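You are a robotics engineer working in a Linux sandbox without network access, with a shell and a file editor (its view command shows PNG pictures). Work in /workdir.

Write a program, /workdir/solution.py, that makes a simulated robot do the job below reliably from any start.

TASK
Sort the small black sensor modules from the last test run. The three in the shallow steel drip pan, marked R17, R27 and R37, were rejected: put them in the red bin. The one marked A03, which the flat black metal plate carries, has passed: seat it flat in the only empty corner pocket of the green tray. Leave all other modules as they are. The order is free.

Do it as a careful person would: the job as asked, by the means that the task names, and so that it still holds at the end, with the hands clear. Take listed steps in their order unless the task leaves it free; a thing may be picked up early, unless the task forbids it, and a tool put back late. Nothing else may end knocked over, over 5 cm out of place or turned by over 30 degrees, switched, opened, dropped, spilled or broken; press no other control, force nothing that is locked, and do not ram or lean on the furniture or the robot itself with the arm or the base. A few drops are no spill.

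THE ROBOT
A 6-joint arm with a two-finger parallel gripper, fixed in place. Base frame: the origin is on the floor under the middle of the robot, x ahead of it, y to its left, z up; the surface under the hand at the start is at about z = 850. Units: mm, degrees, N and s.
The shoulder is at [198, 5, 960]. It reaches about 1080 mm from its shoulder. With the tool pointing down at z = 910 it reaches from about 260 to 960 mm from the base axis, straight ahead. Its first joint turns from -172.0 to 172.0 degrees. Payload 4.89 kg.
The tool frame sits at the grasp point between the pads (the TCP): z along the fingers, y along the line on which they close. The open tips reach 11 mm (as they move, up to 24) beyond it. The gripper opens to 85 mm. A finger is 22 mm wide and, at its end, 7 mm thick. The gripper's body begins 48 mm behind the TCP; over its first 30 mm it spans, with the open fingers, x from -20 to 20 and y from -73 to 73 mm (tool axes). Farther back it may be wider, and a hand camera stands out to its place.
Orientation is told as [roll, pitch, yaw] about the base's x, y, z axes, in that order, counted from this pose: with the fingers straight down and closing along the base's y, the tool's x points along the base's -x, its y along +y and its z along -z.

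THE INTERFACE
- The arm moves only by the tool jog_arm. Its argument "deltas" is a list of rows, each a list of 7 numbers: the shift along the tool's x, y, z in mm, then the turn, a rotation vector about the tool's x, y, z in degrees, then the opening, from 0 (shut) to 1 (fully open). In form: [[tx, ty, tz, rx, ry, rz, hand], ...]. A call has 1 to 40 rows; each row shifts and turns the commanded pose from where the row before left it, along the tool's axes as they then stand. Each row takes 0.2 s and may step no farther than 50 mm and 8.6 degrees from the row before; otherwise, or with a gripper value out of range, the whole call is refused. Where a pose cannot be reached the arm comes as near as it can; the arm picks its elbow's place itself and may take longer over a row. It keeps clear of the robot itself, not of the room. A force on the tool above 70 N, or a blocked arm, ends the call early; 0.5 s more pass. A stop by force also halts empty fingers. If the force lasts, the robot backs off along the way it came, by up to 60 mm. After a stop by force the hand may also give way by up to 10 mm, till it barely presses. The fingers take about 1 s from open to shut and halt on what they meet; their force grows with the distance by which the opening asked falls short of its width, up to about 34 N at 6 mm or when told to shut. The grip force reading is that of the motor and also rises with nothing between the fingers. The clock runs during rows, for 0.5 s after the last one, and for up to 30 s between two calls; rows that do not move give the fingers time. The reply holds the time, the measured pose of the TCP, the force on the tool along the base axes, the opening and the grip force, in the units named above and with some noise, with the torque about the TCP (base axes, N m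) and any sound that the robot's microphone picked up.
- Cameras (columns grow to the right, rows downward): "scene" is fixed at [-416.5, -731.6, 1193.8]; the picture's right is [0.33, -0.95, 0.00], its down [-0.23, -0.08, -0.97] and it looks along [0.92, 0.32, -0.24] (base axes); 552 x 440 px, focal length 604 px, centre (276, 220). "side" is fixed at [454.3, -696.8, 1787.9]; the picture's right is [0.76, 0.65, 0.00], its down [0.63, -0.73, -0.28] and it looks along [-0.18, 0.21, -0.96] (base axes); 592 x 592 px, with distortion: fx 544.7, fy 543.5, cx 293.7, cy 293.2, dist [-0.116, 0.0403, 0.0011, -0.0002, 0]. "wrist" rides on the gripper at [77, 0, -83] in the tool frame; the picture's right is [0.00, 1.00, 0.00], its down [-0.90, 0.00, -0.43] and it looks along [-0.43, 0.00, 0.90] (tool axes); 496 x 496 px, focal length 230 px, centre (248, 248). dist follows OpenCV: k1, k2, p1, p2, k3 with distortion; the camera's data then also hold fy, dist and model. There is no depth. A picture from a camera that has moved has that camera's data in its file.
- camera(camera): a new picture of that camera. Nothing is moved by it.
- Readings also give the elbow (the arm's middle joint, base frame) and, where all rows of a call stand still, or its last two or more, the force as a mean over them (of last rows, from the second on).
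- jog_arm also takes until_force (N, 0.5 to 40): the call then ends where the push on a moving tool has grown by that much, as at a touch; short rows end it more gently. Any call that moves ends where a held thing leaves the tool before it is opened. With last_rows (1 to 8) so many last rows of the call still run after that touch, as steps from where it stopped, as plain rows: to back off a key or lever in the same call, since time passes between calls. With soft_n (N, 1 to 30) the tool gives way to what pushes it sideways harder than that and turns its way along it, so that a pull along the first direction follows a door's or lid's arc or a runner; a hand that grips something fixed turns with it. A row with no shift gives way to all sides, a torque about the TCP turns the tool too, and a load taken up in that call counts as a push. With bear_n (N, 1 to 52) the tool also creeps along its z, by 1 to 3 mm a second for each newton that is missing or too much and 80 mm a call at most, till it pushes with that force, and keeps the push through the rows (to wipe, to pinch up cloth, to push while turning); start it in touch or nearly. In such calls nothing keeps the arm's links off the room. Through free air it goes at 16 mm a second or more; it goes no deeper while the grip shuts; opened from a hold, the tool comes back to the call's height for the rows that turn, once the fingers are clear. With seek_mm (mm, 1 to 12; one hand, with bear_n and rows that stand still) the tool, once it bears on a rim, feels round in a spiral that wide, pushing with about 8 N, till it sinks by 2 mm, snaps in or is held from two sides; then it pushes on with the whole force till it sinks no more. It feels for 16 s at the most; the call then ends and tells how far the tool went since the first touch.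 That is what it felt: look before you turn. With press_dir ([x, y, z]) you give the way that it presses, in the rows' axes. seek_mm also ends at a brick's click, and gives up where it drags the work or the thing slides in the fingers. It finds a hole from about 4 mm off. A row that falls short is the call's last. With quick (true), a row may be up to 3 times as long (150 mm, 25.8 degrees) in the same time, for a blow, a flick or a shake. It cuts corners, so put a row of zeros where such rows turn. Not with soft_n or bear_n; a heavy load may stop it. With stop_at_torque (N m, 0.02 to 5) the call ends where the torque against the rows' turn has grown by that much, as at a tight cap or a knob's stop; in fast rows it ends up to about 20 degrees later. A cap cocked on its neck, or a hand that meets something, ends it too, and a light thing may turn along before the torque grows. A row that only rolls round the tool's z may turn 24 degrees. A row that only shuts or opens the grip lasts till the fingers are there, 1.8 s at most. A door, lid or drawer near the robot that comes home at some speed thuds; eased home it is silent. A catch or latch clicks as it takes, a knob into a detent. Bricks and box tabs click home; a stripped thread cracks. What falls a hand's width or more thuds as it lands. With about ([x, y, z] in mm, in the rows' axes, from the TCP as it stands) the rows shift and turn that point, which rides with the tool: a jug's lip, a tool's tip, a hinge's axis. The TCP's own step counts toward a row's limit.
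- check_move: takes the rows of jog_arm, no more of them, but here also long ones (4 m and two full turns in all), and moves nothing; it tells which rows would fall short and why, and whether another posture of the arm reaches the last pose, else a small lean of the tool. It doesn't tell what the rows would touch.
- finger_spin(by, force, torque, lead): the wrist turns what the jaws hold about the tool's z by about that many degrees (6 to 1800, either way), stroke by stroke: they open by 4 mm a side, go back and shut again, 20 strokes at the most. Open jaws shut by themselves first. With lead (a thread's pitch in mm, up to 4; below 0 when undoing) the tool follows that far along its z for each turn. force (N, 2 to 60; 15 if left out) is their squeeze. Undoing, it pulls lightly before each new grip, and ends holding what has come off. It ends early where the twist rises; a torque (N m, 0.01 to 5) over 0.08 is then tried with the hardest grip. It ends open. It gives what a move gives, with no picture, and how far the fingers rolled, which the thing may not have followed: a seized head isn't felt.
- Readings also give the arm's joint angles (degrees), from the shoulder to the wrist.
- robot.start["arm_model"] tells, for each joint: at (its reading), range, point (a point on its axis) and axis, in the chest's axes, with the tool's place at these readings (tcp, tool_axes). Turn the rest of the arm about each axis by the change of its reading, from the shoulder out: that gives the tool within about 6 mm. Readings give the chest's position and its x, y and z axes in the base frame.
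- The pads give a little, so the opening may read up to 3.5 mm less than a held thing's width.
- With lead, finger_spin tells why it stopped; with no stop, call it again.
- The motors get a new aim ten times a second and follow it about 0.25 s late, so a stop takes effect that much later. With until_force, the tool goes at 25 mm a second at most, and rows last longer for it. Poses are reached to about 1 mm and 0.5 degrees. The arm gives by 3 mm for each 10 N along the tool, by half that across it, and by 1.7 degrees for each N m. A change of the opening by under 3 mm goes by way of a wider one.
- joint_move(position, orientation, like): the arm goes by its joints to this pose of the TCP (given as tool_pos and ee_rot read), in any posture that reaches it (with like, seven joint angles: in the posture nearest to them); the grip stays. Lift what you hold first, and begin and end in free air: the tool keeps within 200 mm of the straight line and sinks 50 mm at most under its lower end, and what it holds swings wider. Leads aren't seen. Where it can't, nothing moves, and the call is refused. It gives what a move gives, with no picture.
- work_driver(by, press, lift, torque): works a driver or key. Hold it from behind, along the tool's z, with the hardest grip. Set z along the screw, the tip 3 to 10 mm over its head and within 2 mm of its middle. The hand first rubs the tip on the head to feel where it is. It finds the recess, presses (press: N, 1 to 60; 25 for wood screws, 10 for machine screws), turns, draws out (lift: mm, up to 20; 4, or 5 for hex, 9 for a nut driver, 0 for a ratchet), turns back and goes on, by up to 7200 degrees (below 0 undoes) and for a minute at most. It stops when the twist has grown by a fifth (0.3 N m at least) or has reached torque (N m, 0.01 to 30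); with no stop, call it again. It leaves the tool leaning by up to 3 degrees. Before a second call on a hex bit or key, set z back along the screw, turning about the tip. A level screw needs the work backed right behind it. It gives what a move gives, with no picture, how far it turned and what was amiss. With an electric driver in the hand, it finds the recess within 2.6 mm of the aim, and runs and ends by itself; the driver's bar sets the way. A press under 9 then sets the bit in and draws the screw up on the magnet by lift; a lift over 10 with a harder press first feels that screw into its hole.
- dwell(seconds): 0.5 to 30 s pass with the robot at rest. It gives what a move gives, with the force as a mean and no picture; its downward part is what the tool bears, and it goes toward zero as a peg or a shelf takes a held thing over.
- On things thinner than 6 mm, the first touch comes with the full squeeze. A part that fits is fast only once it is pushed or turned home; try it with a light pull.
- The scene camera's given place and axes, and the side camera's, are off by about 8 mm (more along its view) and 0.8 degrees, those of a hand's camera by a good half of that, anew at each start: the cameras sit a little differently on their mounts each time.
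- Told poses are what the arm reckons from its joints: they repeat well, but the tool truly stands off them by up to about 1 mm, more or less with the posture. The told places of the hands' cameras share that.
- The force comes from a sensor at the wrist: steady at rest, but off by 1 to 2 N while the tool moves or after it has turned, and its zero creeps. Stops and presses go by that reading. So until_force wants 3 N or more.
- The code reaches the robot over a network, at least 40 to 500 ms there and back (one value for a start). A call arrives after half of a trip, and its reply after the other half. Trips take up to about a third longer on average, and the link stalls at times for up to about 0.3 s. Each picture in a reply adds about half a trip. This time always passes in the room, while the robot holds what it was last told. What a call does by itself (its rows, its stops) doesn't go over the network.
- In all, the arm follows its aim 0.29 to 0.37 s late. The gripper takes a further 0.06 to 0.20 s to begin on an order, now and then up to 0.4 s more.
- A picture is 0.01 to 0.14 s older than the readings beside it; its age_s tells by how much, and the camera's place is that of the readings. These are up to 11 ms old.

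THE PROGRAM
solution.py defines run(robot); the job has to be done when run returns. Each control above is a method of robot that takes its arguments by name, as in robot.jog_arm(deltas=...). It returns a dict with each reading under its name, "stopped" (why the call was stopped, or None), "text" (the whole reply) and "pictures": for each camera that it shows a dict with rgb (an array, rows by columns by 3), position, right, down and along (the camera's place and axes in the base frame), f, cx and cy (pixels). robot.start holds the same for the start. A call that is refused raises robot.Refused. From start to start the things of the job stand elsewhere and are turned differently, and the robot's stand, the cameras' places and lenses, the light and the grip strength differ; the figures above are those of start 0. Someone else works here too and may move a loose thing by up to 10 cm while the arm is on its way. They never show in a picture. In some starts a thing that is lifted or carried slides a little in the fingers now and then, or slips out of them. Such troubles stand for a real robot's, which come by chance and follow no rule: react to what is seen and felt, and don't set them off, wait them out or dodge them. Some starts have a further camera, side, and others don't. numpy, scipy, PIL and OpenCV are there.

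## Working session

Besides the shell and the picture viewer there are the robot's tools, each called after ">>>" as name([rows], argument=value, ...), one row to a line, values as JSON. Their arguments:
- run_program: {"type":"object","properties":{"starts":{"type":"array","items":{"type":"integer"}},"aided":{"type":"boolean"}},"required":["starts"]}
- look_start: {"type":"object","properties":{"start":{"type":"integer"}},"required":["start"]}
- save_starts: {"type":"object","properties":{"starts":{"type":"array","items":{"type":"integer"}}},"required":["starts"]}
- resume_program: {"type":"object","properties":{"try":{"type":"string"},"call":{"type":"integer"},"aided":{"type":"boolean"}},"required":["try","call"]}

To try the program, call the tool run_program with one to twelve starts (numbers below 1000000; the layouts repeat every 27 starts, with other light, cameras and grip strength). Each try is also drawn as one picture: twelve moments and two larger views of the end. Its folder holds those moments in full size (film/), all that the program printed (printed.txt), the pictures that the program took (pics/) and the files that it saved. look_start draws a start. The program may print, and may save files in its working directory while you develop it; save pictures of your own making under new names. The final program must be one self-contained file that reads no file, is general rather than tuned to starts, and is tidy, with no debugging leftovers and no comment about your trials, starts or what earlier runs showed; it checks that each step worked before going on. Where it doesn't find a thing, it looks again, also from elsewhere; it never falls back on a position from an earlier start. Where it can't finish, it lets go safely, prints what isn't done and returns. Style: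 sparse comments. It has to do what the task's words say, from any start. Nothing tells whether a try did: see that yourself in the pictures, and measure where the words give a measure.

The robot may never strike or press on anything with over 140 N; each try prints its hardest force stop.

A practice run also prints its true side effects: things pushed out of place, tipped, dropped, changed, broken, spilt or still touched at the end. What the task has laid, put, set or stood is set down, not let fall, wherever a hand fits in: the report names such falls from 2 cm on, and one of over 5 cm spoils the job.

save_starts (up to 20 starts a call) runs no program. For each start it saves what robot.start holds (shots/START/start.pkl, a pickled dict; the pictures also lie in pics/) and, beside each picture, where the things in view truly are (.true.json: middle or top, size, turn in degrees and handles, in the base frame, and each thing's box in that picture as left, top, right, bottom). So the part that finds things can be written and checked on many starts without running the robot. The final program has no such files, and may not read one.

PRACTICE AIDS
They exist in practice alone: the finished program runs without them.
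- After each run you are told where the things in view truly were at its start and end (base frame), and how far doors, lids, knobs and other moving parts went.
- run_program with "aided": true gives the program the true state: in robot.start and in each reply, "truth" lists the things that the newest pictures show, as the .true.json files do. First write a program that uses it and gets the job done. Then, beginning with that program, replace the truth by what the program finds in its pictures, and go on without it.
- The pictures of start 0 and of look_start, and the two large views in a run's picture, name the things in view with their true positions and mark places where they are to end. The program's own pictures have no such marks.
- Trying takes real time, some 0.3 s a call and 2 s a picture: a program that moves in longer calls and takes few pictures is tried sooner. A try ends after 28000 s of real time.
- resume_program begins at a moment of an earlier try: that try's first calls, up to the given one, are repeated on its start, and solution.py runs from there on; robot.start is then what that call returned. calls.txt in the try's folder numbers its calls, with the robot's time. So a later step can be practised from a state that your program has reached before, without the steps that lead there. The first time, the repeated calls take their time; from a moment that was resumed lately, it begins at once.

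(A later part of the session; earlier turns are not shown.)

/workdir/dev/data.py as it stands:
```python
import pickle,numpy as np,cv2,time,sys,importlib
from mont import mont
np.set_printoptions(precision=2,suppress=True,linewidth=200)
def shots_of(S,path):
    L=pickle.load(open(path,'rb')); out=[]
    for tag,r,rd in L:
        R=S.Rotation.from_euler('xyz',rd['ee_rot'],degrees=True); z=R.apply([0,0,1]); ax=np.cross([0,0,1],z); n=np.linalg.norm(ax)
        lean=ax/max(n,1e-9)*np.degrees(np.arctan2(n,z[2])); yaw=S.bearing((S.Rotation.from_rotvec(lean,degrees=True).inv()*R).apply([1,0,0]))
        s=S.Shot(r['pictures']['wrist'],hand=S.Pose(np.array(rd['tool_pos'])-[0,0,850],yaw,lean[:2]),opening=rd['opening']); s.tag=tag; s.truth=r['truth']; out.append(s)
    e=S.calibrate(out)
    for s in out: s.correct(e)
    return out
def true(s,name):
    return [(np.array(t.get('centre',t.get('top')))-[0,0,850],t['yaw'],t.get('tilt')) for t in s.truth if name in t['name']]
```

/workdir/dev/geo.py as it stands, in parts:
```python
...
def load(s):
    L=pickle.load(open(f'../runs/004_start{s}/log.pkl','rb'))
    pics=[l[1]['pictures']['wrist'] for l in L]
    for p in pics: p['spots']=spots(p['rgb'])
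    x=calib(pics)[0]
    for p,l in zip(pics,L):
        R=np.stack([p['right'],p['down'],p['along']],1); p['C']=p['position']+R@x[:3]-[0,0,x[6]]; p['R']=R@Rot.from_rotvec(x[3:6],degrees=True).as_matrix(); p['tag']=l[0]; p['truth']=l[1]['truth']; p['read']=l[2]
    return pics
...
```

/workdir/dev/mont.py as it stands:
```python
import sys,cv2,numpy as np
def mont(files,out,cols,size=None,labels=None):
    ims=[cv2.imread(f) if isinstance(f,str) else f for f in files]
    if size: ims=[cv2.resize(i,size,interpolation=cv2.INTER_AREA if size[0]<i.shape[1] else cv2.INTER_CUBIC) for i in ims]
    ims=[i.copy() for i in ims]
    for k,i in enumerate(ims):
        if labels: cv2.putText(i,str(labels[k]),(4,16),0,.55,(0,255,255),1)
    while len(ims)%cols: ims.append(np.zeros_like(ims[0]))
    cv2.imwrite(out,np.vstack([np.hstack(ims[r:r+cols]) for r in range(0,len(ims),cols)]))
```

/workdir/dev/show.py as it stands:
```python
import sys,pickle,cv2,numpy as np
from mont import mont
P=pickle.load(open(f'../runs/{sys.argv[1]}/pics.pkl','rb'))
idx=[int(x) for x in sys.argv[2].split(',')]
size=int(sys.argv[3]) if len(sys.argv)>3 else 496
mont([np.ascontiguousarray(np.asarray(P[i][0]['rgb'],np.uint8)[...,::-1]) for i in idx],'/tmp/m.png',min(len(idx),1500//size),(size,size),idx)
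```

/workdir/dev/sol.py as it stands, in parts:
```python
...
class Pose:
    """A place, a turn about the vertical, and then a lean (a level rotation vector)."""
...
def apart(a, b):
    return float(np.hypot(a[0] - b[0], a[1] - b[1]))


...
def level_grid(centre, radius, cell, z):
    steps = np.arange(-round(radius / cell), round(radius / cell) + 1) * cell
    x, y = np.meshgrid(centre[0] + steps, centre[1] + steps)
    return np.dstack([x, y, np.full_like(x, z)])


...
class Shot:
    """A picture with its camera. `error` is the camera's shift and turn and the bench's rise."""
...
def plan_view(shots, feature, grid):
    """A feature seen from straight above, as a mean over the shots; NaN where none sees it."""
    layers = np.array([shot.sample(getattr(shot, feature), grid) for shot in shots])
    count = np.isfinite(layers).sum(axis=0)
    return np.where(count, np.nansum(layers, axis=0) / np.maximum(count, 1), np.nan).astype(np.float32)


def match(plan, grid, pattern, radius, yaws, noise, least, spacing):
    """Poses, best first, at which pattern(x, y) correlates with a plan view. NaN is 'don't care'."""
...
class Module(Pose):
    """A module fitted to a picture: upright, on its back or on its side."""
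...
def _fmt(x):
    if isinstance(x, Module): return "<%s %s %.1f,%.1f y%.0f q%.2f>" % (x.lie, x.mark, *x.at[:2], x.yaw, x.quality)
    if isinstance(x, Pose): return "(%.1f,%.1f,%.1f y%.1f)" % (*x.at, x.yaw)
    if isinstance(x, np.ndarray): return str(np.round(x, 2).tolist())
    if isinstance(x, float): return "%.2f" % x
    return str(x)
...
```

>>> run_program(starts=[40,41,42,43,44,45,46,47,48,49,50,51])

```text
start 40: the program ran to its end; ended at 315 s after 130 calls; force stops 0; side effects: none; picture: runs/012_start40/film.png
truly, at the start (base frame, mm): rejected sensor module middle [332.0, -445.0, 858.0], turned -135.0 degrees; red reject bin middle [593.0, -700.0, 875.0], turned -119.0 degrees; rejected sensor module middle [311.0, -481.0, 858.0], turned -135.0 degrees; rejected sensor module middle [269.0, -495.0, 858.0], turned -135.0 degrees; sensor module middle [149.0, -601.0, 857.0], turned -135.0 degrees; green tray front left pocket top [235.0, -738.0, 853.0], turned -135.0 degrees; steel drip pan middle [304.0, -474.0, 854.0], turned -135.0 degrees; hex key middle [311.0, -679.0, 852.0], turned -115.0 degrees; black shim plate middle [149.0, -601.0, 851.0], turned -135.0 degrees; foam swab middle [382.0, -697.0, 854.0], turned -120.0 degrees
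truly, at the end (base frame, mm): rejected sensor module middle [588.0, -699.0, 857.0], turned -112.0 degrees; red reject bin middle [593.0, -700.0, 875.0], turned -119.0 degrees; rejected sensor module middle [605.0, -671.0, 857.0], turned -128.0 degrees; rejected sensor module middle [575.0, -730.0, 857.0], turned -113.0 degrees; sensor module middle [235.0, -738.0, 857.0], turned -135.0 degrees; green tray front left pocket top [235.0, -738.0, 853.0], turned -135.0 degrees; sensor module middle [266.0, -820.0, 857.0], turned -135.0 degrees; sensor module middle [291.0, -795.0, 857.0], turned -135.0 degrees; green module tray middle [225.0, -805.0, 854.0], turned -135.0 degrees; sensor module middle [240.0, -846.0, 857.0], turned -135.0 degrees; sensor module middle [215.0, -871.0, 857.0], turned -135.0 degrees; sensor module middle [159.0, -815.0, 857.0], turned -135.0 degrees; antistatic dust brush middle [276.0, -891.0, 854.0], turned -123.0 degrees; hex key middle [311.0, -679.0, 852.0], turned -115.0 degrees; sensor module middle [139.0, -890.0, 857.0], turned -135.0 degrees; sensor module middle [168.0, -918.0, 857.0], turned -135.0 degrees
truly, parts that move: left station flow knob turns from 0 (shut) to 270 (open) degrees: 0 at the start, 0 to 0 on the way, 0 at the end; left station pusher slides from 0 (shut) to 24 (open) mm: 0 at the start, 0 to 0 on the way, 0 at the end; left station micrometer knob turns from 0 (shut) to 4320 (open) degrees: 0 at the start, 0 to 0 on the way, 0 at the end; top drawer slides from 0 (shut) to 380 (open) mm: 0 at the start, 0 to 0 on the way, 0 at the end; right station flow knob turns from 0 (shut) to 270 (open) degrees: 0 at the start, 0 to 0 on the way, 0 at the end; middle drawer slides from 0 (shut) to 380 (open)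 mm: 0 at the start, 0 to 0 on the way, 0 at the end
Trying again: a module is not where it was seen.
Trying again: the module slipped out of the fingers.
Trying again: the module slipped out of the fingers.
Done: the rejected modules are in the red bin and A03 is seated in the green tray.
clock 314.7 pics 34

start 41: the program ran to its end; ended at 216 s after 95 calls; force stops 0; side effects: none; picture: runs/012_start41/film.png
truly, at the start (base frame, mm): rejected sensor module middle [368.0, -481.0, 858.0], turned -135.0 degrees; red reject bin middle [696.0, -542.0, 875.0], turned -147.0 degrees; rejected sensor module middle [347.0, -516.0, 858.0], turned -135.0 degrees; rejected sensor module middle [304.0, -530.0, 858.0], turned -135.0 degrees; sensor module middle [184.0, -636.0, 857.0], turned -135.0 degrees; green tray front left pocket top [270.0, -774.0, 853.0], turned -135.0 degrees; steel drip pan middle [340.0, -509.0, 854.0], turned -135.0 degrees
truly, at the end (base frame, mm): rejected sensor module middle [677.0, -557.0, 857.0], turned -126.0 degrees; red reject bin middle [695.0, -543.0, 875.0], turned -147.0 degrees; rejected sensor module middle [706.0, -538.0, 857.0], turned -125.0 degrees; rejected sensor module middle [734.0, -515.0, 857.0], turned -125.0 degrees; sensor module middle [270.0, -774.0, 857.0], turned -135.0 degrees; green tray front left pocket top [270.0, -774.0, 853.0], turned -135.0 degrees; sensor module middle [301.0, -855.0, 857.0], turned -135.0 degrees; sensor module middle [327.0, -830.0, 857.0], turned -135.0 degrees; green module tray middle [260.0, -840.0, 854.0], turned -135.0 degrees; sensor module middle [276.0, -881.0, 857.0], turned -135.0 degrees; sensor module middle [250.0, -906.0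, 857.0], turned -135.0 degrees; sensor module middle [194.0, -850.0, 857.0], turned -135.0 degrees; antistatic dust brush middle [311.0, -926.0, 854.0], turned -123.0 degrees; hex key middle [347.0, -714.0, 852.0], turned -115.0 degrees; sensor module middle [175.0, -926.0, 857.0], turned -135.0 degrees; sensor module middle [203.0, -954.0, 857.0], turned -135.0 degrees
truly, parts that move: left station flow knob turns from 0 (shut) to 270 (open) degrees: 0 at the start, 0 to 0 on the way, 0 at the end; top drawer slides from 0 (shut) to 380 (open) mm: 0 at the start, 0 to 0 on the way, 0 at the end; middle drawer slides from 0 (shut) to 380 (open) mm: 0 at the start, 0 to 0 on the way, 0 at the end; left station pusher slides from 0 (shut) to 24 (open) mm: 0 at the start, 0 to 0 on the way, 0 at the end
Done: the rejected modules are in the red bin and A03 is seated in the green tray.
clock 215.4 pics 24

start 42: the program ran to its end; ended at 226 s after 99 calls; force stops 0; side effects: none; picture: runs/012_start42/film.png
truly, at the start (base frame, mm): rejected sensor module middle [297.0, -410.0, 858.0], turned -135.0 degrees; red reject bin middle [702.0, -450.0, 875.0], turned -93.0 degrees; rejected sensor module middle [276.0, -445.0, 858.0], turned -135.0 degrees; rejected sensor module middle [233.0, -460.0, 858.0], turned -135.0 degrees; sensor module middle [113.0, -566.0, 857.0], turned -135.0 degrees; green tray front left pocket top [200.0, -703.0, 853.0], turned -135.0 degrees; steel drip pan middle [269.0, -438.0, 854.0], turned -135.0 degrees
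truly, at the end (base frame, mm): rejected sensor module middle [697.0, -405.0, 857.0], turned -93.0 degrees; red reject bin middle [702.0, -450.0, 875.0], turned -93.0 degrees; rejected sensor module middle [695.0, -437.0, 857.0], turned -91.0 degrees; rejected sensor module middle [694.0, -469.0, 857.0], turned -91.0 degrees; sensor module middle [199.0, -703.0, 857.0], turned -135.0 degrees; green tray front left pocket top [200.0, -703.0, 853.0], turned -135.0 degrees; green module tray middle [190.0, -769.0, 854.0], turned -135.0 degrees; sensor module middle [256.0, -759.0, 857.0], turned -135.0 degrees; sensor module middle [231.0, -785.0, 857.0], turned -135.0 degrees; hex key middle [276.0, -643.0, 852.0], turned -115.0 degrees; sensor module middle [205.0, -810.0, 857.0], turned -135.0 degrees; sensor module middle [123.0, -779.0, 857.0], turned -135.0 degrees; sensor module middle [180.0, -836.0, 857.0], turned -135.0 degrees; foam swab middle [347.0, -662.0, 854.0], turned -120.0 degrees; black shim plate middle [113.0, -566.0, 851.0], turned -135.0 degrees; antistatic dust brush middle [241.0, -856.0, 854.0], turned -123.0 degrees
truly, parts that move: left station flow knob turns from 0 (shut) to 270 (open) degrees: 0 at the start, 0 to 0 on the way, 0 at the end; top drawer slides from 0 (shut) to 380 (open) mm: 0 at the start, 0 to 0 on the way, 0 at the end; left station pusher slides from 0 (shut) to 24 (open) mm: 0 at the start, 0 to 0 on the way, 0 at the end
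Trying again: the module slipped out of the fingers.
Trying again: the module slipped out of the fingers.
Stopping: a move ended early (stopped in row 1: the held thing left the tool; the commanded pose is now the measured one).
Not done: A03 is not seated in the green tray.
clock 225.9 pics 24

start 43: the program ran to its end; ended at 187 s after 100 calls; force stops 0; side effects: none; picture: runs/012_start43/film.png
truly, at the start (base frame, mm): rejected sensor module middle [332.0, -375.0, 858.0], turned -135.0 degrees; red reject bin middle [541.0, -542.0, 875.0], turned 18.0 degrees; rejected sensor module middle [311.0, -410.0, 858.0], turned -135.0 degrees; rejected sensor module middle [269.0, -424.0, 858.0], turned -135.0 degrees; sensor module middle [149.0, -530.0, 857.0], turned -135.0 degrees; green tray front left pocket top [235.0, -668.0, 853.0], turned -135.0 degrees; red main switch middle [3.0, -939.0, 905.0], turned to 90.0 degrees (shut 0.0, open 90.0); blue air valve middle [-41.0, -983.0, 905.0], turned to 90.0 degrees (shut 0.0, open 90.0); sensor module middle [35.0, -868.0, 857.0], turned -135.0 degrees; sensor module middle [60.0, -842.0, 857.0], turned -135.0 degrees; black reservoir valve middle [-85.0, -1027.0, 905.0], turned to 0.0 degrees (shut 0.0, open 90.0); sensor module middle [86.0, -817.0, 857.0], turned -135.0 degrees; sensor module middle [63.0, -896.0, 857.0], turned -135.0 degrees; red emergency stop middle [-138.0, -1075.0, 925.0], slid to 0.0 (shut 0.0, open 8.0); sensor module middle [89.0, -870.0, 857.0], turned -135.0 degrees; sensor module middle [111.0, -791.0, 857.0], turned -135.0 degrees
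truly, at the end (base frame, mm): rejected sensor module middle [571.0, -526.0, 857.0], turned -151.0 degrees; red reject bin middle [540.0, -543.0, 875.0], turned 18.0 degrees; rejected sensor module middle [510.0, -549.0, 857.0], turned -150.0 degrees; rejected sensor module middle [541.0, -540.0, 857.0], turned -150.0 degrees; sensor module middle [236.0, -669.0, 857.0], turned -134.0 degrees; green tray front left pocket top [235.0, -668.0, 853.0], turned -135.0 degrees; sensor module middle [266.0, -749.0, 857.0], turned -135.0 degrees; sensor module middle [291.0, -724.0, 857.0], turned -135.0 degrees; green module tray middle [225.0, -734.0, 854.0], turned -135.0 degrees; sensor module middle [240.0, -775.0, 857.0], turned -135.0 degrees; sensor module middle [215.0, -800.0, 857.0], turned -135.0 degrees; sensor module middle [159.0, -744.0, 857.0], turned -135.0 degrees; antistatic dust brush middle [276.0, -820.0, 854.0], turned -123.0 degrees; hex key middle [311.0, -608.0, 852.0], turned -115.0 degrees; sensor module middle [139.0, -820.0, 857.0], turned -135.0 degrees; sensor module middle [168.0, -848.0, 857.0], turned -135.0 degrees
truly, parts that move: red main switch turns from 0 (shut) to 90 (open) degrees: 90 at the start, 90 to 90 on the way, 90 at the end; blue air valve turns from 0 (shut) to 90 (open) degrees: 90 at the start, 90 to 90 on the way, 90 at the end; black reservoir valve turns from 0 (shut) to 90 (open) degrees: 0 at the start, 0 to 0 on the way, 0 at the end; red emergency stop slides from 0 (shut) to 8 (open) mm: 0 at the start, 0 to 0 on the way, 0 at the end; left station flow knob turns from 0 (shut) to 270 (open) degrees: 0 at the start, 0 to 0 on the way, 0 at the end; right station flow knob turns from 0 (shut) to 270 (open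) degrees: 0 at the start, 0 to 0 on the way, 0 at the end
Trying again: a module is not where it was seen.
Done: the rejected modules are in the red bin and A03 is seated in the green tray.
clock 186.8 pics 27

start 44: the program ran to its end; ended at 187 s after 94 calls; force stops 0; side effects: none; picture: runs/012_start44/film.png
truly, at the start (base frame, mm): rejected sensor module middle [368.0, -481.0, 858.0], turned -135.0 degrees; red reject bin middle [615.0, -715.0, 875.0], turned -105.0 degrees; rejected sensor module middle [347.0, -516.0, 858.0], turned -135.0 degrees; rejected sensor module middle [304.0, -530.0, 858.0], turned -135.0 degrees; sensor module middle [184.0, -636.0, 857.0], turned -135.0 degrees; green tray front left pocket top [270.0, -774.0, 853.0], turned -135.0 degrees; steel drip pan middle [340.0, -509.0, 854.0], turned -135.0 degrees; hex key middle [347.0, -714.0, 852.0], turned -115.0 degrees; black shim plate middle [184.0, -636.0, 851.0], turned -135.0 degrees; foam swab middle [417.0, -733.0, 854.0], turned -120.0 degrees; top drawer middle [488.0, -422.0, 706.0], slid to 0.0 (shut 0.0, open 380.0)
truly, at the end (base frame, mm): rejected sensor module middle [618.0, -678.0, 857.0], turned -111.0 degrees; red reject bin middle [615.0, -715.0, 875.0], turned -105.0 degrees; rejected sensor module middle [609.0, -746.0, 857.0], turned -112.0 degrees; rejected sensor module middle [615.0, -710.0, 857.0], turned -111.0 degrees; sensor module middle [271.0, -774.0, 857.0], turned -135.0 degrees; green tray front left pocket top [270.0, -774.0, 853.0], turned -135.0 degrees; sensor module middle [301.0, -855.0, 857.0], turned -135.0 degrees; sensor module middle [327.0, -830.0, 857.0], turned -135.0 degrees; green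 module tray middle [260.0, -840.0, 854.0], turned -135.0 degrees; sensor module middle [276.0, -881.0, 857.0], turned -135.0 degrees; sensor module middle [250.0, -906.0, 857.0], turned -135.0 degrees; sensor module middle [194.0, -850.0, 857.0], turned -135.0 degrees; antistatic dust brush middle [311.0, -926.0, 854.0], turned -123.0 degrees; hex key middle [347.0, -714.0, 852.0], turned -115.0 degrees; sensor module middle [175.0, -926.0, 857.0], turned -135.0 degrees; sensor module middle [203.0, -954.0, 857.0], turned -135.0 degrees
truly, parts that move: top drawer slides from 0 (shut) to 380 (open) mm: 0 at the start, 0 to 0 on the way, 0 at the end; left station flow knob turns from 0 (shut) to 270 (open) degrees: 0 at the start, 0 to 0 on the way, 0 at the end; left station pusher slides from 0 (shut) to 24 (open) mm: 0 at the start, 0 to 0 on the way, 0 at the end; left station micrometer knob turns from 0 (shut) to 4320 (open) degrees: 0 at the start, 0 to 0 on the way, 0 at the end
Done: the rejected modules are in the red bin and A03 is seated in the green tray.
clock 187.1 pics 25

start 45: the program ran to its end; ended at 199 s after 92 calls; force stops 0; side effects: none; picture: runs/012_start45/film.png
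truly, at the start (base frame, mm): rejected sensor module middle [403.0, -375.0, 858.0], turned -135.0 degrees; red reject bin middle [588.0, -590.0, 875.0], turned -35.0 degrees; rejected sensor module middle [382.0, -410.0, 858.0], turned -135.0 degrees; rejected sensor module middle [339.0, -424.0, 858.0], turned -135.0 degrees; sensor module middle [219.0, -530.0, 857.0], turned -135.0 degrees; green tray front left pocket top [306.0, -668.0, 853.0], turned -135.0 degrees; steel drip pan middle [375.0, -403.0, 854.0], turned -135.0 degrees; hex key middle [382.0, -608.0, 852.0], turned -115.0 degrees; black shim plate middle [219.0, -530.0, 851.0], turned -135.0 degrees; foam swab middle [453.0, -627.0, 854.0], turned -120.0 degrees
truly, at the end (base frame, mm): rejected sensor module middle [564.0, -570.0, 857.0], turned 169.0 degrees; red reject bin middle [588.0, -590.0, 875.0], turned -35.0 degrees; rejected sensor module middle [597.0, -590.0, 857.0], turned 154.0 degrees; rejected sensor module middle [624.0, -610.0, 857.0], turned 155.0 degrees; sensor module middle [306.0, -667.0, 857.0], turned -134.0 degrees; green tray front left pocket top [306.0, -668.0, 853.0], turned -135.0 degrees; sensor module middle [337.0, -749.0, 857.0], turned -135.0 degrees; sensor module middle [362.0, -724.0, 857.0], turned -135.0 degrees; green module tray middle [296.0, -734.0, 854.0], turned -135.0 degrees; sensor module middle [311.0, -775.0, 857.0], turned -135.0 degrees; sensor module middle [286.0, -800.0, 857.0], turned -135.0 degrees; sensor module middle [229.0, -744.0, 857.0], turned -135.0 degrees; antistatic dust brush middle [347.0, -820.0, 854.0], turned -123.0 degrees; hex key middle [382.0, -608.0, 852.0], turned -115.0 degrees; foam swab middle [453.0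, -627.0, 854.0], turned -120.0 degrees; sensor module middle [210.0, -819.0, 857.0], turned -135.0 degrees
truly, parts that move: top drawer slides from 0 (shut) to 380 (open) mm: 0 at the start, 0 to 0 on the way, 0 at the end; left station flow knob turns from 0 (shut) to 270 (open) degrees: 0 at the start, 0 to 0 on the way, 0 at the end; middle drawer slides from 0 (shut) to 380 (open) mm: 0 at the start, 0 to 0 on the way, 0 at the end; right station flow knob turns from 0 (shut) to 270 (open) degrees: 0 at the start, 0 to 0 on the way, 0 at the end; left station micrometer knob turns from 0 (shut) to 4320 (open) degrees: 0 at the start, 0 to 0 on the way, 0 at the end; left station pusher slides from 0 (shut) to 24 (open) mm: 0 at the start, 0 to 0 on the way, 0 at the end
Done: the rejected modules are in the red bin and A03 is seated in the green tray.
clock 198.4 pics 24

start 46: the program ran to its end; ended at 183 s after 92 calls; force stops 0; side effects: none; picture: runs/012_start46/film.png
truly, at the start (base frame, mm): rejected sensor module middle [368.0, -410.0, 858.0], turned -135.0 degrees; red reject bin middle [610.0, -595.0, 875.0], turned 30.0 degrees; rejected sensor module middle [347.0, -445.0, 858.0], turned -135.0 degrees; rejected sensor module middle [304.0, -460.0, 858.0], turned -135.0 degrees; sensor module middle [184.0, -566.0, 857.0], turned -135.0 degrees; green tray front left pocket top [270.0, -703.0, 853.0], turned -135.0 degrees; black shim plate middle [184.0, -566.0, 851.0], turned -135.0 degrees
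truly, at the end (base frame, mm): rejected sensor module middle [580.0, -609.0, 857.0], turned -136.0 degrees; red reject bin middle [610.0, -595.0, 875.0], turned 30.0 degrees; rejected sensor module middle [639.0, -573.0, 857.0], turned -135.0 degrees; rejected sensor module middle [608.0, -592.0, 857.0], turned -135.0 degrees; sensor module middle [271.0, -702.0, 857.0], turned -134.0 degrees; green tray front left pocket top [271.0, -703.0, 853.0], turned -135.0 degrees; sensor module middle [301.0, -785.0, 857.0], turned -135.0 degrees; sensor module middle [327.0, -759.0, 857.0], turned -135.0 degrees; green module tray middle [260.0, -769.0, 854.0], turned -135.0 degrees; sensor module middle [276.0, -810.0, 857.0], turned -135.0 degrees; sensor module middle [250.0, -835.0, 857.0], turned -135.0 degrees; sensor module middle [194.0, -779.0, 857.0], turned -135.0 degrees; antistatic dust brush middle [311.0, -856.0, 854.0], turned -123.0 degrees; hex key middle [347.0, -643.0, 852.0], turned -115.0 degrees; sensor module middle [175.0, -855.0, 857.0], turned -135.0 degrees; sensor module middle [203.0, -883.0, 857.0], turned -135.0 degrees
truly, parts that move: top drawer slides from 0 (shut) to 380 (open) mm: 0 at the start, 0 to 0 on the way, 0 at the end; left station flow knob turns from 0 (shut) to 270 (open) degrees: 0 at the start, 0 to 0 on the way, 0 at the end; left station micrometer knob turns from 0 (shut) to 4320 (open) degrees: 0 at the start, 0 to 0 on the way, 0 at the end; right station flow knob turns from 0 (shut) to 270 (open) degrees: 0 at the start, 0 to 0 on the way, 0 at the end
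Done: the rejected modules are in the red bin and A03 is seated in the green tray.
clock 183.0 pics 24

start 47: the program ran to its end; ended at 180 s after 92 calls; force stops 0; side effects: none; picture: runs/012_start47/film.png
truly, at the start (base frame, mm): rejected sensor module middle [332.0, -375.0, 858.0], turned -135.0 degrees; red reject bin middle [556.0, -665.0, 875.0], turned 141.0 degrees; rejected sensor module middle [311.0, -410.0, 858.0], turned -135.0 degrees; rejected sensor module middle [269.0, -424.0, 858.0], turned -135.0 degrees; sensor module middle [149.0, -530.0, 857.0], turned -135.0 degrees; green tray front left pocket top [235.0, -668.0, 853.0], turned -135.0 degrees; black shim plate middle [149.0, -530.0, 851.0], turned -135.0 degrees; sensor module middle [159.0, -744.0, 857.0], turned -135.0 degrees; sensor module middle [111.0, -791.0, 857.0], turned -135.0 degrees
truly, at the end (base frame, mm): rejected sensor module middle [541.0, -652.0, 857.0], turned 164.0 degrees; red reject bin middle [555.0, -664.0, 875.0], turned 141.0 degrees; rejected sensor module middle [599.0, -695.0, 857.0], turned 164.0 degrees; rejected sensor module middle [574.0, -669.0, 857.0], turned 149.0 degrees; sensor module middle [235.0, -669.0, 857.0], turned -131.0 degrees; green tray front left pocket top [235.0, -668.0, 853.0], turned -135.0 degrees; green module tray middle [225.0, -734.0, 854.0], turned -135.0 degrees; sensor module middle [291.0, -724.0, 857.0], turned -135.0 degrees; sensor module middle [266.0, -749.0, 857.0], turned -135.0 degrees; hex key middle [311.0, -608.0, 852.0], turned -115.0 degrees; sensor module middle [240.0, -775.0, 857.0], turned -135.0 degrees; sensor module middle [159.0, -744.0, 857.0], turned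 -135.0 degrees; sensor module middle [215.0, -800.0, 857.0], turned -135.0 degrees; foam swab middle [382.0, -627.0, 854.0], turned -120.0 degrees; black shim plate middle [149.0, -530.0, 851.0], turned -135.0 degrees; antistatic dust brush middle [276.0, -820.0, 854.0], turned -123.0 degrees
truly, parts that move: left station flow knob turns from 0 (shut) to 270 (open) degrees: 0 at the start, 0 to 0 on the way, 0 at the end; top drawer slides from 0 (shut) to 380 (open) mm: 0 at the start, 0 to 0 on the way, 0 at the end; middle drawer slides from 0 (shut) to 380 (open) mm: 0 at the start, 0 to 0 on the way, 0 at the end; left station micrometer knob turns from 0 (shut) to 4320 (open) degrees: 0 at the start, 0 to 0 on the way, 0 at the end; right station flow knob turns from 0 (shut) to 270 (open) degrees: 0 at the start, 0 to 0 on the way, 0 at the end; left station pusher slides from 0 (shut) to 24 (open) mm: 0 at the start, 0 to 0 on the way, 0 at the end
Trying again: a module is not where it was seen.
Trying again: the module slipped out of the fingers.
Stopping: a move ended early (stopped in row 3: the held thing left the tool; the commanded pose is now the measured one).
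Not done: A03 is not seated in the green tray.
clock 180.3 pics 25

start 48: the program ran to its end; ended at 197 s after 98 calls; force stops 0; side effects: none; picture: runs/012_start48/film.png
truly, at the start (base frame, mm): rejected sensor module middle [403.0, -445.0, 858.0], turned -135.0 degrees; red reject bin middle [851.0, -522.0, 875.0], turned -177.0 degrees; rejected sensor module middle [382.0, -481.0, 858.0], turned -135.0 degrees; rejected sensor module middle [340.0, -495.0, 858.0], turned -135.0 degrees; sensor module middle [219.0, -601.0, 857.0], turned -135.0 degrees; green tray front left pocket top [306.0, -738.0, 853.0], turned -135.0 degrees; steel drip pan middle [375.0, -474.0, 854.0], turned -135.0 degrees; black shim plate middle [219.0, -601.0, 851.0], turned -135.0 degrees
truly, at the end (base frame, mm): rejected sensor module middle [909.0, -507.0, 857.0], turned -172.0 degrees; red reject bin middle [851.0, -522.0, 875.0], turned -177.0 degrees; rejected sensor module middle [845.0, -528.0, 857.0], turned -155.0 degrees; rejected sensor module middle [878.0, -521.0, 857.0], turned -169.0 degrees; sensor module middle [306.0, -738.0, 857.0], turned -135.0 degrees; green tray front left pocket top [306.0, -738.0, 853.0], turned -135.0 degrees; sensor module middle [337.0, -820.0, 857.0], turned -135.0 degrees; sensor module middle [362.0, -795.0, 857.0], turned -135.0 degrees; green module tray middle [296.0, -805.0, 854.0], turned -135.0 degrees; sensor module middle [311.0, -845.0, 857.0], turned -135.0 degrees; sensor module middle [286.0, -871.0, 857.0], turned -135.0 degrees; sensor module middle [229.0, -815.0, 857.0], turned -135.0 degrees; antistatic dust brush middle [347.0, -891.0, 854.0], turned -123.0 degrees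; hex key middle [382.0, -679.0, 852.0], turned -115.0 degrees; sensor module middle [210.0, -890.0, 857.0], turned -135.0 degrees; sensor module middle [238.0, -918.0, 857.0], turned -135.0 degrees
truly, parts that move: left station flow knob turns from 0 (shut) to 270 (open) degrees: 0 at the start, 0 to 0 on the way, 0 at the end; left station pusher slides from 0 (shut) to 24 (open) mm: 0 at the start, 0 to 0 on the way, 0 at the end; left station micrometer knob turns from 0 (shut) to 4320 (open) degrees: 0 at the start, 0 to 0 on the way, 0 at the end; top drawer slides from 0 (shut) to 380 (open) mm: 0 at the start, 0 to 0 on the way, 0 at the end; middle drawer slides from 0 (shut) to 380 (open) mm: 0 at the start, 0 to 0 on the way, 0 at the end
Done: the rejected modules are in the red bin and A03 is seated in the green tray.
clock 196.7 pics 25

start 49: the program ran to its end; ended at 199 s after 101 calls; force stops 0; side effects: none; picture: runs/012_start49/film.png
truly, at the start (base frame, mm): rejected sensor module middle [403.0, -375.0, 858.0], turned -135.0 degrees; red reject bin middle [851.0, -436.0, 875.0], turned 72.0 degrees; rejected sensor module middle [382.0, -410.0, 858.0], turned -135.0 degrees; rejected sensor module middle [339.0, -424.0, 858.0], turned -135.0 degrees; sensor module middle [219.0, -530.0, 857.0], turned -135.0 degrees; green tray front left pocket top [306.0, -668.0, 853.0], turned -135.0 degrees; steel drip pan middle [375.0, -403.0, 854.0], turned -135.0 degrees; black shim plate middle [219.0, -530.0, 851.0], turned -135.0 degrees; hex key middle [382.0, -608.0, 852.0], turned -115.0 degrees
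truly, at the end (base frame, mm): rejected sensor module middle [851.0, -437.0, 857.0], turned -93.0 degrees; red reject bin middle [851.0, -436.0, 875.0], turned 72.0 degrees; rejected sensor module middle [832.0, -469.0, 857.0], turned -109.0 degrees; rejected sensor module middle [860.0, -406.0, 857.0], turned -93.0 degrees; sensor module middle [306.0, -668.0, 857.0], turned -136.0 degrees; green tray front left pocket top [306.0, -668.0, 853.0], turned -135.0 degrees; sensor module middle [336.0, -750.0, 857.0], turned -135.0 degrees; sensor module middle [362.0, -724.0, 857.0], turned -135.0 degrees; green module tray middle [296.0, -734.0, 854.0], turned -135.0 degrees; sensor module middle [311.0, -775.0, 857.0], turned -135.0 degrees; sensor module middle [286.0, -800.0, 857.0], turned -135.0 degrees; sensor module middle [229.0, -744.0, 857.0], turned -135.0 degrees; antistatic dust brush middle [347.0, -820.0, 854.0], turned -123.0 degrees; hex key middle [382.0, -608.0, 852.0], turned -115.0 degrees; sensor module middle [210.0, -819.0, 857.0], turned -135.0 degrees; foam swab middle [453.0, -627.0, 854.0], turned -120.0 degrees
truly, parts that move: left station flow knob turns from 0 (shut) to 270 (open) degrees: 0 at the start, 0 to 0 on the way, 0 at the end; left station pusher slides from 0 (shut) to 24 (open) mm: 0 at the start, 0 to 0 on the way, 0 at the end; top drawer slides from 0 (shut) to 380 (open) mm: 0 at the start, 0 to 0 on the way, 0 at the end; middle drawer slides from 0 (shut) to 380 (open) mm: 0 at the start, 0 to 0 on the way, 0 at the end; left station micrometer knob turns from 0 (shut) to 4320 (open) degrees: 0 at the start, 0 to 0 on the way, 0 at the end
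Trying again: a module is not where it was seen.
Done: the rejected modules are in the red bin and A03 is seated in the green tray.
clock 199.3 pics 26

start 50: the program ran to its end; ended at 189 s after 95 calls; force stops 0; side effects: none; picture: runs/012_start50/film.png
truly, at the start (base frame, mm): rejected sensor module middle [368.0, -410.0, 858.0], turned -135.0 degrees; red reject bin middle [843.0, -481.0, 875.0], turned 73.0 degrees; rejected sensor module middle [347.0, -445.0, 858.0], turned -135.0 degrees; rejected sensor module middle [304.0, -460.0, 858.0], turned -135.0 degrees; sensor module middle [184.0, -566.0, 857.0], turned -135.0 degrees; green tray front left pocket top [270.0, -703.0, 853.0], turned -135.0 degrees; red main switch middle [38.0, -974.0, 905.0], turned to 90.0 degrees (shut 0.0, open 90.0); blue air valve middle [-5.0, -1018.0, 905.0], turned to 90.0 degrees (shut 0.0, open 90.0); sensor module middle [70.0, -903.0, 857.0], turned -135.0 degrees; sensor module middle [96.0, -878.0, 857.0], turned -135.0 degrees; sensor module middle [121.0, -852.0, 857.0], turned -135.0 degrees; sensor module middle [147.0, -827.0, 857.0], turned -135.0 degrees; black reservoir valve middle [-49.0, -1062.0, 905.0], turned to 0.0 degrees (shut 0.0, open 90.0); sensor module middle [98.0, -931.0, 857.0], turned -135.0 degrees; sensor module middle [124.0, -906.0, 857.0], turned -135.0 degrees; black module tray middle [137.0, -893.0, 854.0], turned -135.0 degrees
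truly, at the end (base frame, mm): rejected sensor module middle [816.0, -536.0, 857.0], turned -109.0 degrees; red reject bin middle [843.0, -481.0, 875.0], turned 73.0 degrees; rejected sensor module middle [852.0, -468.0, 857.0], turned -94.0 degrees; rejected sensor module middle [843.0, -502.0, 857.0], turned -94.0 degrees; sensor module middle [270.0, -704.0, 857.0], turned -134.0 degrees; green tray front left pocket top [270.0, -703.0, 853.0], turned -135.0 degrees; sensor module middle [301.0, -785.0, 857.0], turned -135.0 degrees; sensor module middle [327.0, -759.0, 857.0], turned -135.0 degrees; green module tray middle [260.0, -769.0, 854.0], turned -135.0 degrees; sensor module middle [276.0, -810.0, 857.0], turned -135.0 degrees; sensor module middle [250.0, -836.0, 857.0], turned -135.0 degrees; sensor module middle [194.0, -779.0, 857.0], turned -135.0 degrees; antistatic dust brush middle [311.0, -856.0, 854.0], turned -123.0 degrees; hex key middle [347.0, -643.0, 852.0], turned -115.0 degrees; sensor module middle [175.0, -855.0, 857.0], turned -135.0 degrees; sensor module middle [203.0, -883.0, 857.0], turned -135.0 degrees
truly, parts that move: red main switch turns from 0 (shut) to 90 (open) degrees: 90 at the start, 90 to 90 on the way, 90 at the end; blue air valve turns from 0 (shut) to 90 (open) degrees: 90 at the start, 90 to 90 on the way, 90 at the end; black reservoir valve turns from 0 (shut) to 90 (open) degrees: 0 at the start, 0 to 0 on the way, 0 at the end; left station flow knob turns from 0 (shut) to 270 (open) degrees: 0 at the start, 0 to 0 on the way, 0 at the end; left station pusher slides from 0 (shut) to 24 (open) mm: 0 at the start, 0 to 0 on the way, 0 at the end; top drawer slides from 0 (shut) to 380 (open) mm: 0 at the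 start, 0 to 0 on the way, 0 at the end; middle drawer slides from 0 (shut) to 380 (open) mm: 0 at the start, 0 to 0 on the way, 0 at the end; left station micrometer knob turns from 0 (shut) to 4320 (open) degrees: 0 at the start, 0 to 0 on the way, 0 at the end
Done: the rejected modules are in the red bin and A03 is seated in the green tray.
clock 188.7 pics 24

start 51: the program ran to its end; ended at 211 s after 93 calls; force stops 0; side effects: none; picture: runs/012_start51/film.png
truly, at the start (base frame, mm): rejected sensor module middle [368.0, -410.0, 858.0], turned -135.0 degrees; red reject bin middle [715.0, -539.0, 875.0], turned -157.0 degrees; rejected sensor module middle [347.0, -445.0, 858.0], turned -135.0 degrees; rejected sensor module middle [304.0, -460.0, 858.0], turned -135.0 degrees; sensor module middle [184.0, -566.0, 857.0], turned -135.0 degrees; green tray front left pocket top [270.0, -703.0, 853.0], turned -135.0 degrees; black shim plate middle [184.0, -566.0, 851.0], turned -135.0 degrees; sensor module middle [194.0, -779.0, 857.0], turned -135.0 degrees; sensor module middle [147.0, -827.0, 857.0], turned -135.0 degrees; hex key middle [347.0, -643.0, 852.0], turned -115.0 degrees; green module tray middle [260.0, -769.0, 854.0], turned -135.0 degrees; sensor module middle [121.0, -852.0, 857.0], turned -135.0 degrees; sensor module middle [175.0, -855.0, 857.0], turned -135.0 degrees; steel drip pan middle [339.0, -438.0, 854.0], turned -135.0 degrees; sensor module middle [301.0, -785.0, 857.0], turned -135.0 degrees; sensor module middle [276.0, -810.0, 857.0], turned -135.0 degrees
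truly, at the end (base frame, mm): rejected sensor module middle [751.0, -521.0, 857.0], turned -135.0 degrees; red reject bin middle [715.0, -539.0, 875.0], turned -157.0 degrees; rejected sensor module middle [692.0, -551.0, 857.0], turned -137.0 degrees; rejected sensor module middle [723.0, -537.0, 857.0], turned -135.0 degrees; sensor module middle [270.0, -705.0, 857.0], turned -135.0 degrees; green tray front left pocket top [270.0, -703.0, 853.0], turned -135.0 degrees; sensor module middle [301.0, -785.0, 857.0], turned -135.0 degrees; sensor module middle [327.0, -759.0, 857.0], turned -135.0 degrees; green module tray middle [260.0, -769.0, 854.0], turned -135.0 degrees; sensor module middle [276.0, -810.0, 857.0], turned -135.0 degrees; sensor module middle [250.0, -836.0, 857.0], turned -135.0 degrees; sensor module middle [194.0, -779.0, 857.0], turned -135.0 degrees; antistatic dust brush middle [311.0, -856.0, 854.0], turned -123.0 degrees; hex key middle [347.0, -643.0, 852.0], turned -115.0 degrees; sensor module middle [175.0, -855.0, 857.0], turned -135.0 degrees; sensor module middle [203.0, -883.0, 857.0], turned -135.0 degrees
truly, parts that move: left station flow knob turns from 0 (shut) to 270 (open) degrees: 0 at the start, 0 to 0 on the way, 0 at the end; left station pusher slides from 0 (shut) to 24 (open) mm: 0 at the start, 0 to 0 on the way, 0 at the end; left station micrometer knob turns from 0 (shut) to 4320 (open) degrees: 0 at the start, 0 to 0 on the way, 0 at the end
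Done: the rejected modules are in the red bin and A03 is seated in the green tray.
clock 210.8 pics 24
```

```bash
cd /workdir/runs; for s in 42 47; do echo == $s; grep -B4 -A3 'TROUBLE the module slip' 012_start$s/log.txt | cut -c1-180; done; echo == 40; grep -v '^   t' 012_start40/log.txt | grep -v '^bin ' | cut -c1-220 | tail -n +9 | tr '\n' ';' | sed 's/;  pic/\npic/g'; grep -B2 'TROUBLE the module slip' 012_start40/log.txt | cut -c1-180
```

```text
== 42
   t51.8 goal (297.7,-411.2,46.0 y-45.0) at (297.5,-410.9,46.1 y-45.0) F [0.4, 0.4, 0.0] op 14.70  
   t53.5 goal (297.5,-410.9,96.0 y-45.0) at (297.6,-410.8,95.4 y-45.0) F [0.2, 0.2, 0.0] op 14.70  
release (695.0,-468.9,28.3 y-1.2) [-0.0, -0.0] 0
   t57.0 goal (464.0,-547.5,96.0 y-23.1) at (464.9,-546.7,96.7 y-23.0) F [-0.4, -0.1, 0.0] op 0.00 ng left the tool; the commanded pose is now the measured one 
TROUBLE the module slipped out of the fingers
   t59.9 goal (281.6,-467.3,110.0 y-64.6) at (281.4,-467.4,110.4 y-64.5) F [0.8, 0.6, 0.2] op 60.00  
  pic 8
search <upright R37 233.7,-460.0 y316 q2.67> <upright R27 276.1,-445.8 y316 q2.65>
--
   t216.4 goal (114.0,-566.4,29.6 y-45.0) at (114.0,-566.4,29.5 y-45.0) F [-0.1, 0.0, 0.4] op 14.70  
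grip (113.7,-566.2,27.5 y-45.3) ground 2.69 tips 4.87 opening 14.70
   t218.1 goal (114.0,-566.4,46.0 y-45.0) at (113.9,-566.2,46.2 y-45.0) F [0.5, -0.6, -0.3] op 14.70  
   t221.3 goal (200.2,-703.2,46.0 y-44.7) at (200.3,-703.5,45.9 y-45.0) F [-0.1, 0.0, 0.0] op 0.00  
TROUBLE the module slipped out of the fingers
   t222.2 goal (200.3,-703.5,96.0 y-45.0) at (200.3,-703.4,46.0 y-45.0) F [-0.6, -0.4, -0.3] op 0.00 ng left the tool; the commanded pose is now the measured one 
   t224.0 goal (200.3,-703.4,96.0 y-45.0) at (200.3,-703.6,96.5 y-45.0) F [0.0, -0.1, -0.7] op 0.00  
   t225.9 goal (200.3,-703.6,200.0 y-45.0) at (200.3,-703.3,199.6 y-45.0) F [-0.3, -0.4, 0.0] op 0.00  
== 47
  pic 24
held <upright A03 235.3,-667.6 y313 q1.85> True [-0.0, 0.13, -27.09] [-0.03, 0.27, -27.09] 359.74 357.74
tray (226.2,-733.6,0.0 y135.2)
   t176.1 goal (236.0,-667.6,25.1 y-44.6) at (236.3,-668.3,36.2 y-44.9) F [0.2, -0.3, 0.3] op 0.00 ose now lies on the row's line, as far along as the tool got 
TROUBLE the module slipped out of the fingers
   t177.1 goal (236.3,-668.3,96.0 y-44.9) at (236.2,-668.2,40.3 y-44.9) F [-1.2, 1.0, -0.2] op 0.00 ng left the tool; the commanded pose is now the measured one 
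   t178.6 goal (236.2,-668.2,96.0 y-44.9) at (236.3,-668.3,95.2 y-44.9) F [-0.4, -0.4, -0.7] op 0.00  
   t180.3 goal (236.3,-668.3,200.0 y-44.9) at (236.3,-667.8,200.4 y-44.9) F [0.2, -0.2, -0.9] op 0.00  
== 40
  pic 5
pic 6;search <upright R37 268.6,-494.9 y316 q2.68> <upright R27 311.2,-480.6 y316 q2.66> <upright R17 332.6,-445.2 y315 q2.64>;binned 0
pic 7;close <upright None 268.0,-487.7 y273 q1.21> 0 1;TROUBLE a module is not where it was seen
pic 8;search <upright R27 311.0,-480.6 y316 q2.68> <upright R17 332.3,-445.2 y315 q2.65> <upright R37 286.1,-519.5 y313 q2.50>;binned 0
pic 9;close <upright R27 311.4,-480.8 y315 q2.42> 1 1;grip (311.4,-480.8,27.5 y-44.6) ground 3.64 tips 4.40 opening 14.70;release (605.4,-670.3,28.3 y-38.0) [-0.0, -0.0] 0
pic 10
pic 11;binned 1 (-30.9,-5.6,3.0 y80.1)
pic 12;search <upright R17 332.4,-445.2 y315 q2.64> <upright R37 286.2,-519.5 y313 q2.50>;binned 0 (-30.9,-5.6,3.0 y80.1)
pic 13;close <back None 332.1,-445.0 y134 q0.95> 1 1;grip (332.1,-445.0,27.5 y-45.5) ground 3.60 tips 4.28 opening 14.70;release (586.6,-700.1,28.2 y-22.9) [-0.0, -0.0] 0
pic 14
pic 15;binned 2 (-31.1,-4.9,3.0 y79.5) (4.3,-6.7,3.0 y96.2)
pic 16;search <upright R37 286.4,-519.4 y313 q2.49>;binned 0 (-31.1,-4.9,3.0 y79.5) (4.3,-6.7,3.0 y96.2)
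pic 17;close <upright R37 285.8,-519.5 y313 q2.48> 1 1;grip (285.8,-519.5,27.0 y-136.8) ground 3.86 tips 3.71 opening 25.90;release (570.0,-730.6,31.9 y-22.9) [-13.23, 7.06] 0;TROUBLE the module slipped out of the fingers
pic 18;search;binned 0 (-31.1,-4.9,3.0 y79.5) (4.3,-6.7,3.0 y96.2)
pic 19;search <upright R27 605.3,-670.2 y322 q2.66> <upright R17 586.9,-700.7 y338 q2.58>;binned 2 (-31.3,-4.5,3.0 y79.9) (4.2,-6.4,3.0 y96.2)
pic 20;search;binned 0 (-31.3,-4.5,3.0 y79.9) (4.2,-6.4,3.0 y96.2)
pic 21;search <back None 353.3,-596.8 y167 q1.00> <back None 406.1,-599.6 y43 q0.77>;binned 0 (-31.3,-4.5,3.0 y79.9) (4.2,-6.4,3.0 y96.2);was there <back None 353.3,-596.8 y167 q1.00> [0.09, -0.03, 0.04, 0.03, 0.0, 0.0];was there <back None 406.1,-599.6 y43 q0.77> [-0.04, 0.01, -0.03, -0.0, 0.0, 0.0]
pic 22;close <back None 351.0,-596.9 y167 q1.00> 1 1;grip (351.0,-596.9,27.5 y-13.2) ground -0.13 tips 0.15 opening 14.70;release (574.3,-726.4,30.1 y-22.9) [-8.82, 4.71] 0;TROUBLE the module slipped out of the fingers
pic 23;search;binned 0 (-31.3,-4.5,3.0 y79.9) (4.2,-6.4,3.0 y96.2)
pic 24;search <upright R27 605.1,-670.0 y322 q2.65> <upright R17 586.7,-700.5 y338 q2.65> <back None 465.4,-693.7 y53 q1.00>;binned 2 (-31.5,-4.8,3.0 y80.1) (4.1,-6.7,3.0 y96.3);was there <back None 465.4,-693.7 y53 q1.00> [0.14, 0.09, 0.14, 0.14, 0.0, 0.01]
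pic 25;close <back None 465.8,-693.1 y54 q1.00> 1 1;grip (465.8,-693.1,27.5 y-126.5) ground -0.23 tips 0.47 opening 15.00;release (574.4,-726.1,30.1 y-22.9) [-8.82, 4.71] 0
pic 26
pic 27;binned 3 (2.9,-7.2,3.0 y96.8) (-30.9,-5.1,3.0 y79.7) (35.9,-4.0,3.0 y-84.8)
pic 28;search;binned 0 (2.9,-7.2,3.0 y96.8) (-30.9,-5.1,3.0 y79.7) (35.9,-4.0,3.0 y-84.8);error [-0.47, 3.56, -2.86, 0.28, -0.26, 0.32, -0.03]
pic 29;search <upright A03 148.2,-601.0 y314 q2.11>;binned 0 (2.9,-7.2,3.0 y96.8) (-30.9,-5.1,3.0 y79.7) (35.9,-4.0,3.0 y-84.8)
pic 30;close <upright A03 148.5,-600.8 y315 q2.15> 1 1;grip (148.5,-600.8,27.5 y-44.5) ground 2.65 tips 5.53 opening 14.70
pic 31;held <upright A03 234.9,-738.2 y315 q1.95> True [-0.12, 0.14, -27.49] [0.35, 0.49, -27.48] 359.87 360.00;tray (225.2,-804.4,0.0 y135.2);seat tips 7.04
pic 32;tray (225.2,-804.9,0.0 y135.1);seated? <upright A03 234.4,-738.5 y314 q2.45> [0.78, 0.4, 0.0] -1.34
pic 33;tray (224.9,-804.4,0.0 y135.0);seated? <upright A03 234.7,-738.1 y316 q2.39> [0.43, 0.24, 0.0] -1.75;release (570.0,-730.6,31.9 y-22.9) [-13.23, 7.06] 0
   t157.6 goal (570.0,-730.6,96.0 y-22.9) at (441.1,-634.2,96.5 y-75.1) F [3.7, 1.6, -0.2] op 0.00 ng left the tool; the commanded pose is now the measured one 
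TROUBLE the module slipped out of the fingers
--
release (574.3,-726.4,30.1 y-22.9) [-8.82, 4.71] 0
   t203.9 goal (574.3,-726.4,96.0 y-22.9) at (572.1,-722.9,96.0 y-22.6) F [-1.0, 0.8, 0.7] op 0.00 ng left the tool; the commanded pose is now the measured one 
TROUBLE the module slipped out of the fingers
```

```bash
cd /workdir/dev; python show.py 012_start40 13,21,22
```

```text
(no output)
```

View /tmp/m.png

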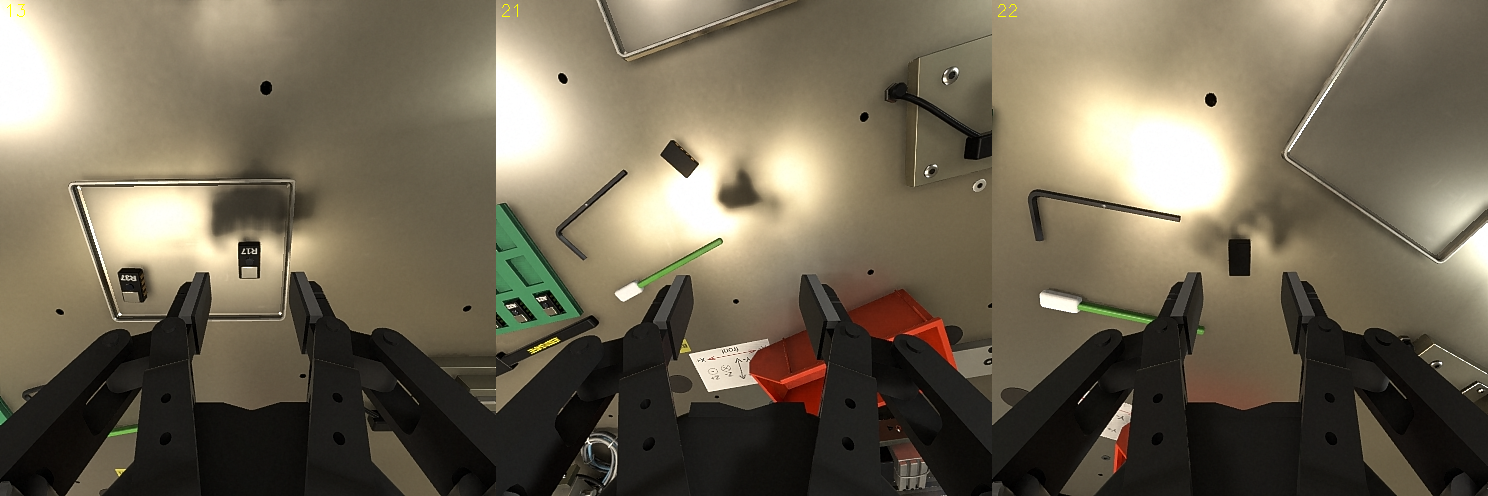

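```bash
cd /workdir/dev; cat >> data.py <<'E'
def pics_of(S,run):
    out=[]
    for pic,err,(at,yaw,lean),op,truth in pickle.load(open(f'../runs/{run}/pics.pkl','rb')):
        s=S.Shot(pic,err,S.Pose(at,yaw,lean),op); s.truth=truth; out.append(s)
    return out
def logged(run,kinds=('search','close','seated?')):
    import re
    out=[]; k=None
    for l in open(f'../runs/{run}/log.txt'):
        if l.startswith('  pic'): k=int(l.split()[1])
        elif l.split()[0] in kinds:
            out.append((k,l.split()[0],[(m[0],m[1],float(m[2]),float(m[3]),float(m[4]),float(m[5])) for m in re.findall(r'<(\w+) (\w+) ([-\d.]+),([-\d.]+) y([-\d.]+) q([-\d.]+)>',l)]))
    return out
E
cat > t6.py <<'E'
from data import *
import sol as S, glob, os
res={}
for run in sorted(os.path.basename(p) for p in glob.glob('../runs/01[12]_*')):
    sh=pics_of(S,run)
    for k,kind,ms in logged(run):
        for lie,mark,x,y,yaw,q in ms:
            if mark=='None' and (run,k)!=('012_start40',13): continue
            g=S.level_grid((x,y),30,0.9,10.2); light=S.plan_view([sh[k]],'light',g); o=[]
            for sg in (0,0.6,0.9):
                L=cv2.GaussianBlur(light,(3,3),sg) if sg else light
                lo,hi=0.3,1
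                for _ in range(5):
                    m=(lo+hi)/2
                    if any(S.apart(p.at,(x,y))<3 for p in S.match(L,g,S.top_pattern,14,[round(yaw/12)*12+d for d in (0,180)],0.1,m,9)): lo=m
                    else: hi=m
                o.append(lo)
            res.setdefault((kind,mark[0]),[]).append(o)
for k,v in res.items(): print(k,len(v),np.min(v,0),np.median(v,0))
E
python t6.py
```

```text
('search', 'R') 93 [0.78 0.76 0.74] [0.87 0.87 0.87]
('close', 'R') 38 [0.85 0.87 0.87] [0.89 0.91 0.89]
('search', 'A') 14 [0.87 0.87 0.85] [0.89 0.91 0.9 ]
('close', 'A') 14 [0.85 0.89 0.89] [0.89 0.91 0.91]
('seated?', 'A') 24 [0.82 0.89 0.89] [0.89 0.91 0.91]
('close', 'N') 1 [0.3  0.87 0.87] [0.3  0.87 0.87]
```

```bash
cd /workdir/dev; cat > t7.py <<'E'
from data import *
import sol as S
s=pics_of(S,'012_start40')[13]
g=S.level_grid((332.3,-445.2),30,0.9,10.2); light=S.plan_view([s],'light',g)
for m in (0.66,0.8,0.85):
  print(m,[(p.at[:2].round(1),p.yaw) for p in S.match(light,g,S.top_pattern,14,range(0,360,12),0.1,m,3)])
m=S.Module(s,S.Pose((332.3,-445.2,3),315),'upright'); print(S._fmt(m),m.credible)
E
python t7.py
```

```text
0.66 [(array([ 330.5, -442.5]), 132.0), (array([ 332.3, -446.1]), 312.0), (array([ 326. , -439.8]), 48.0)]
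0.8 [(array([ 330.5, -442.5]), 132.0), (array([ 332.3, -446.1]), 312.0)]
0.85 [(array([ 330.5, -442.5]), 132.0)]
<upright R17 332.6,-445.4 y315 q2.54> True
```

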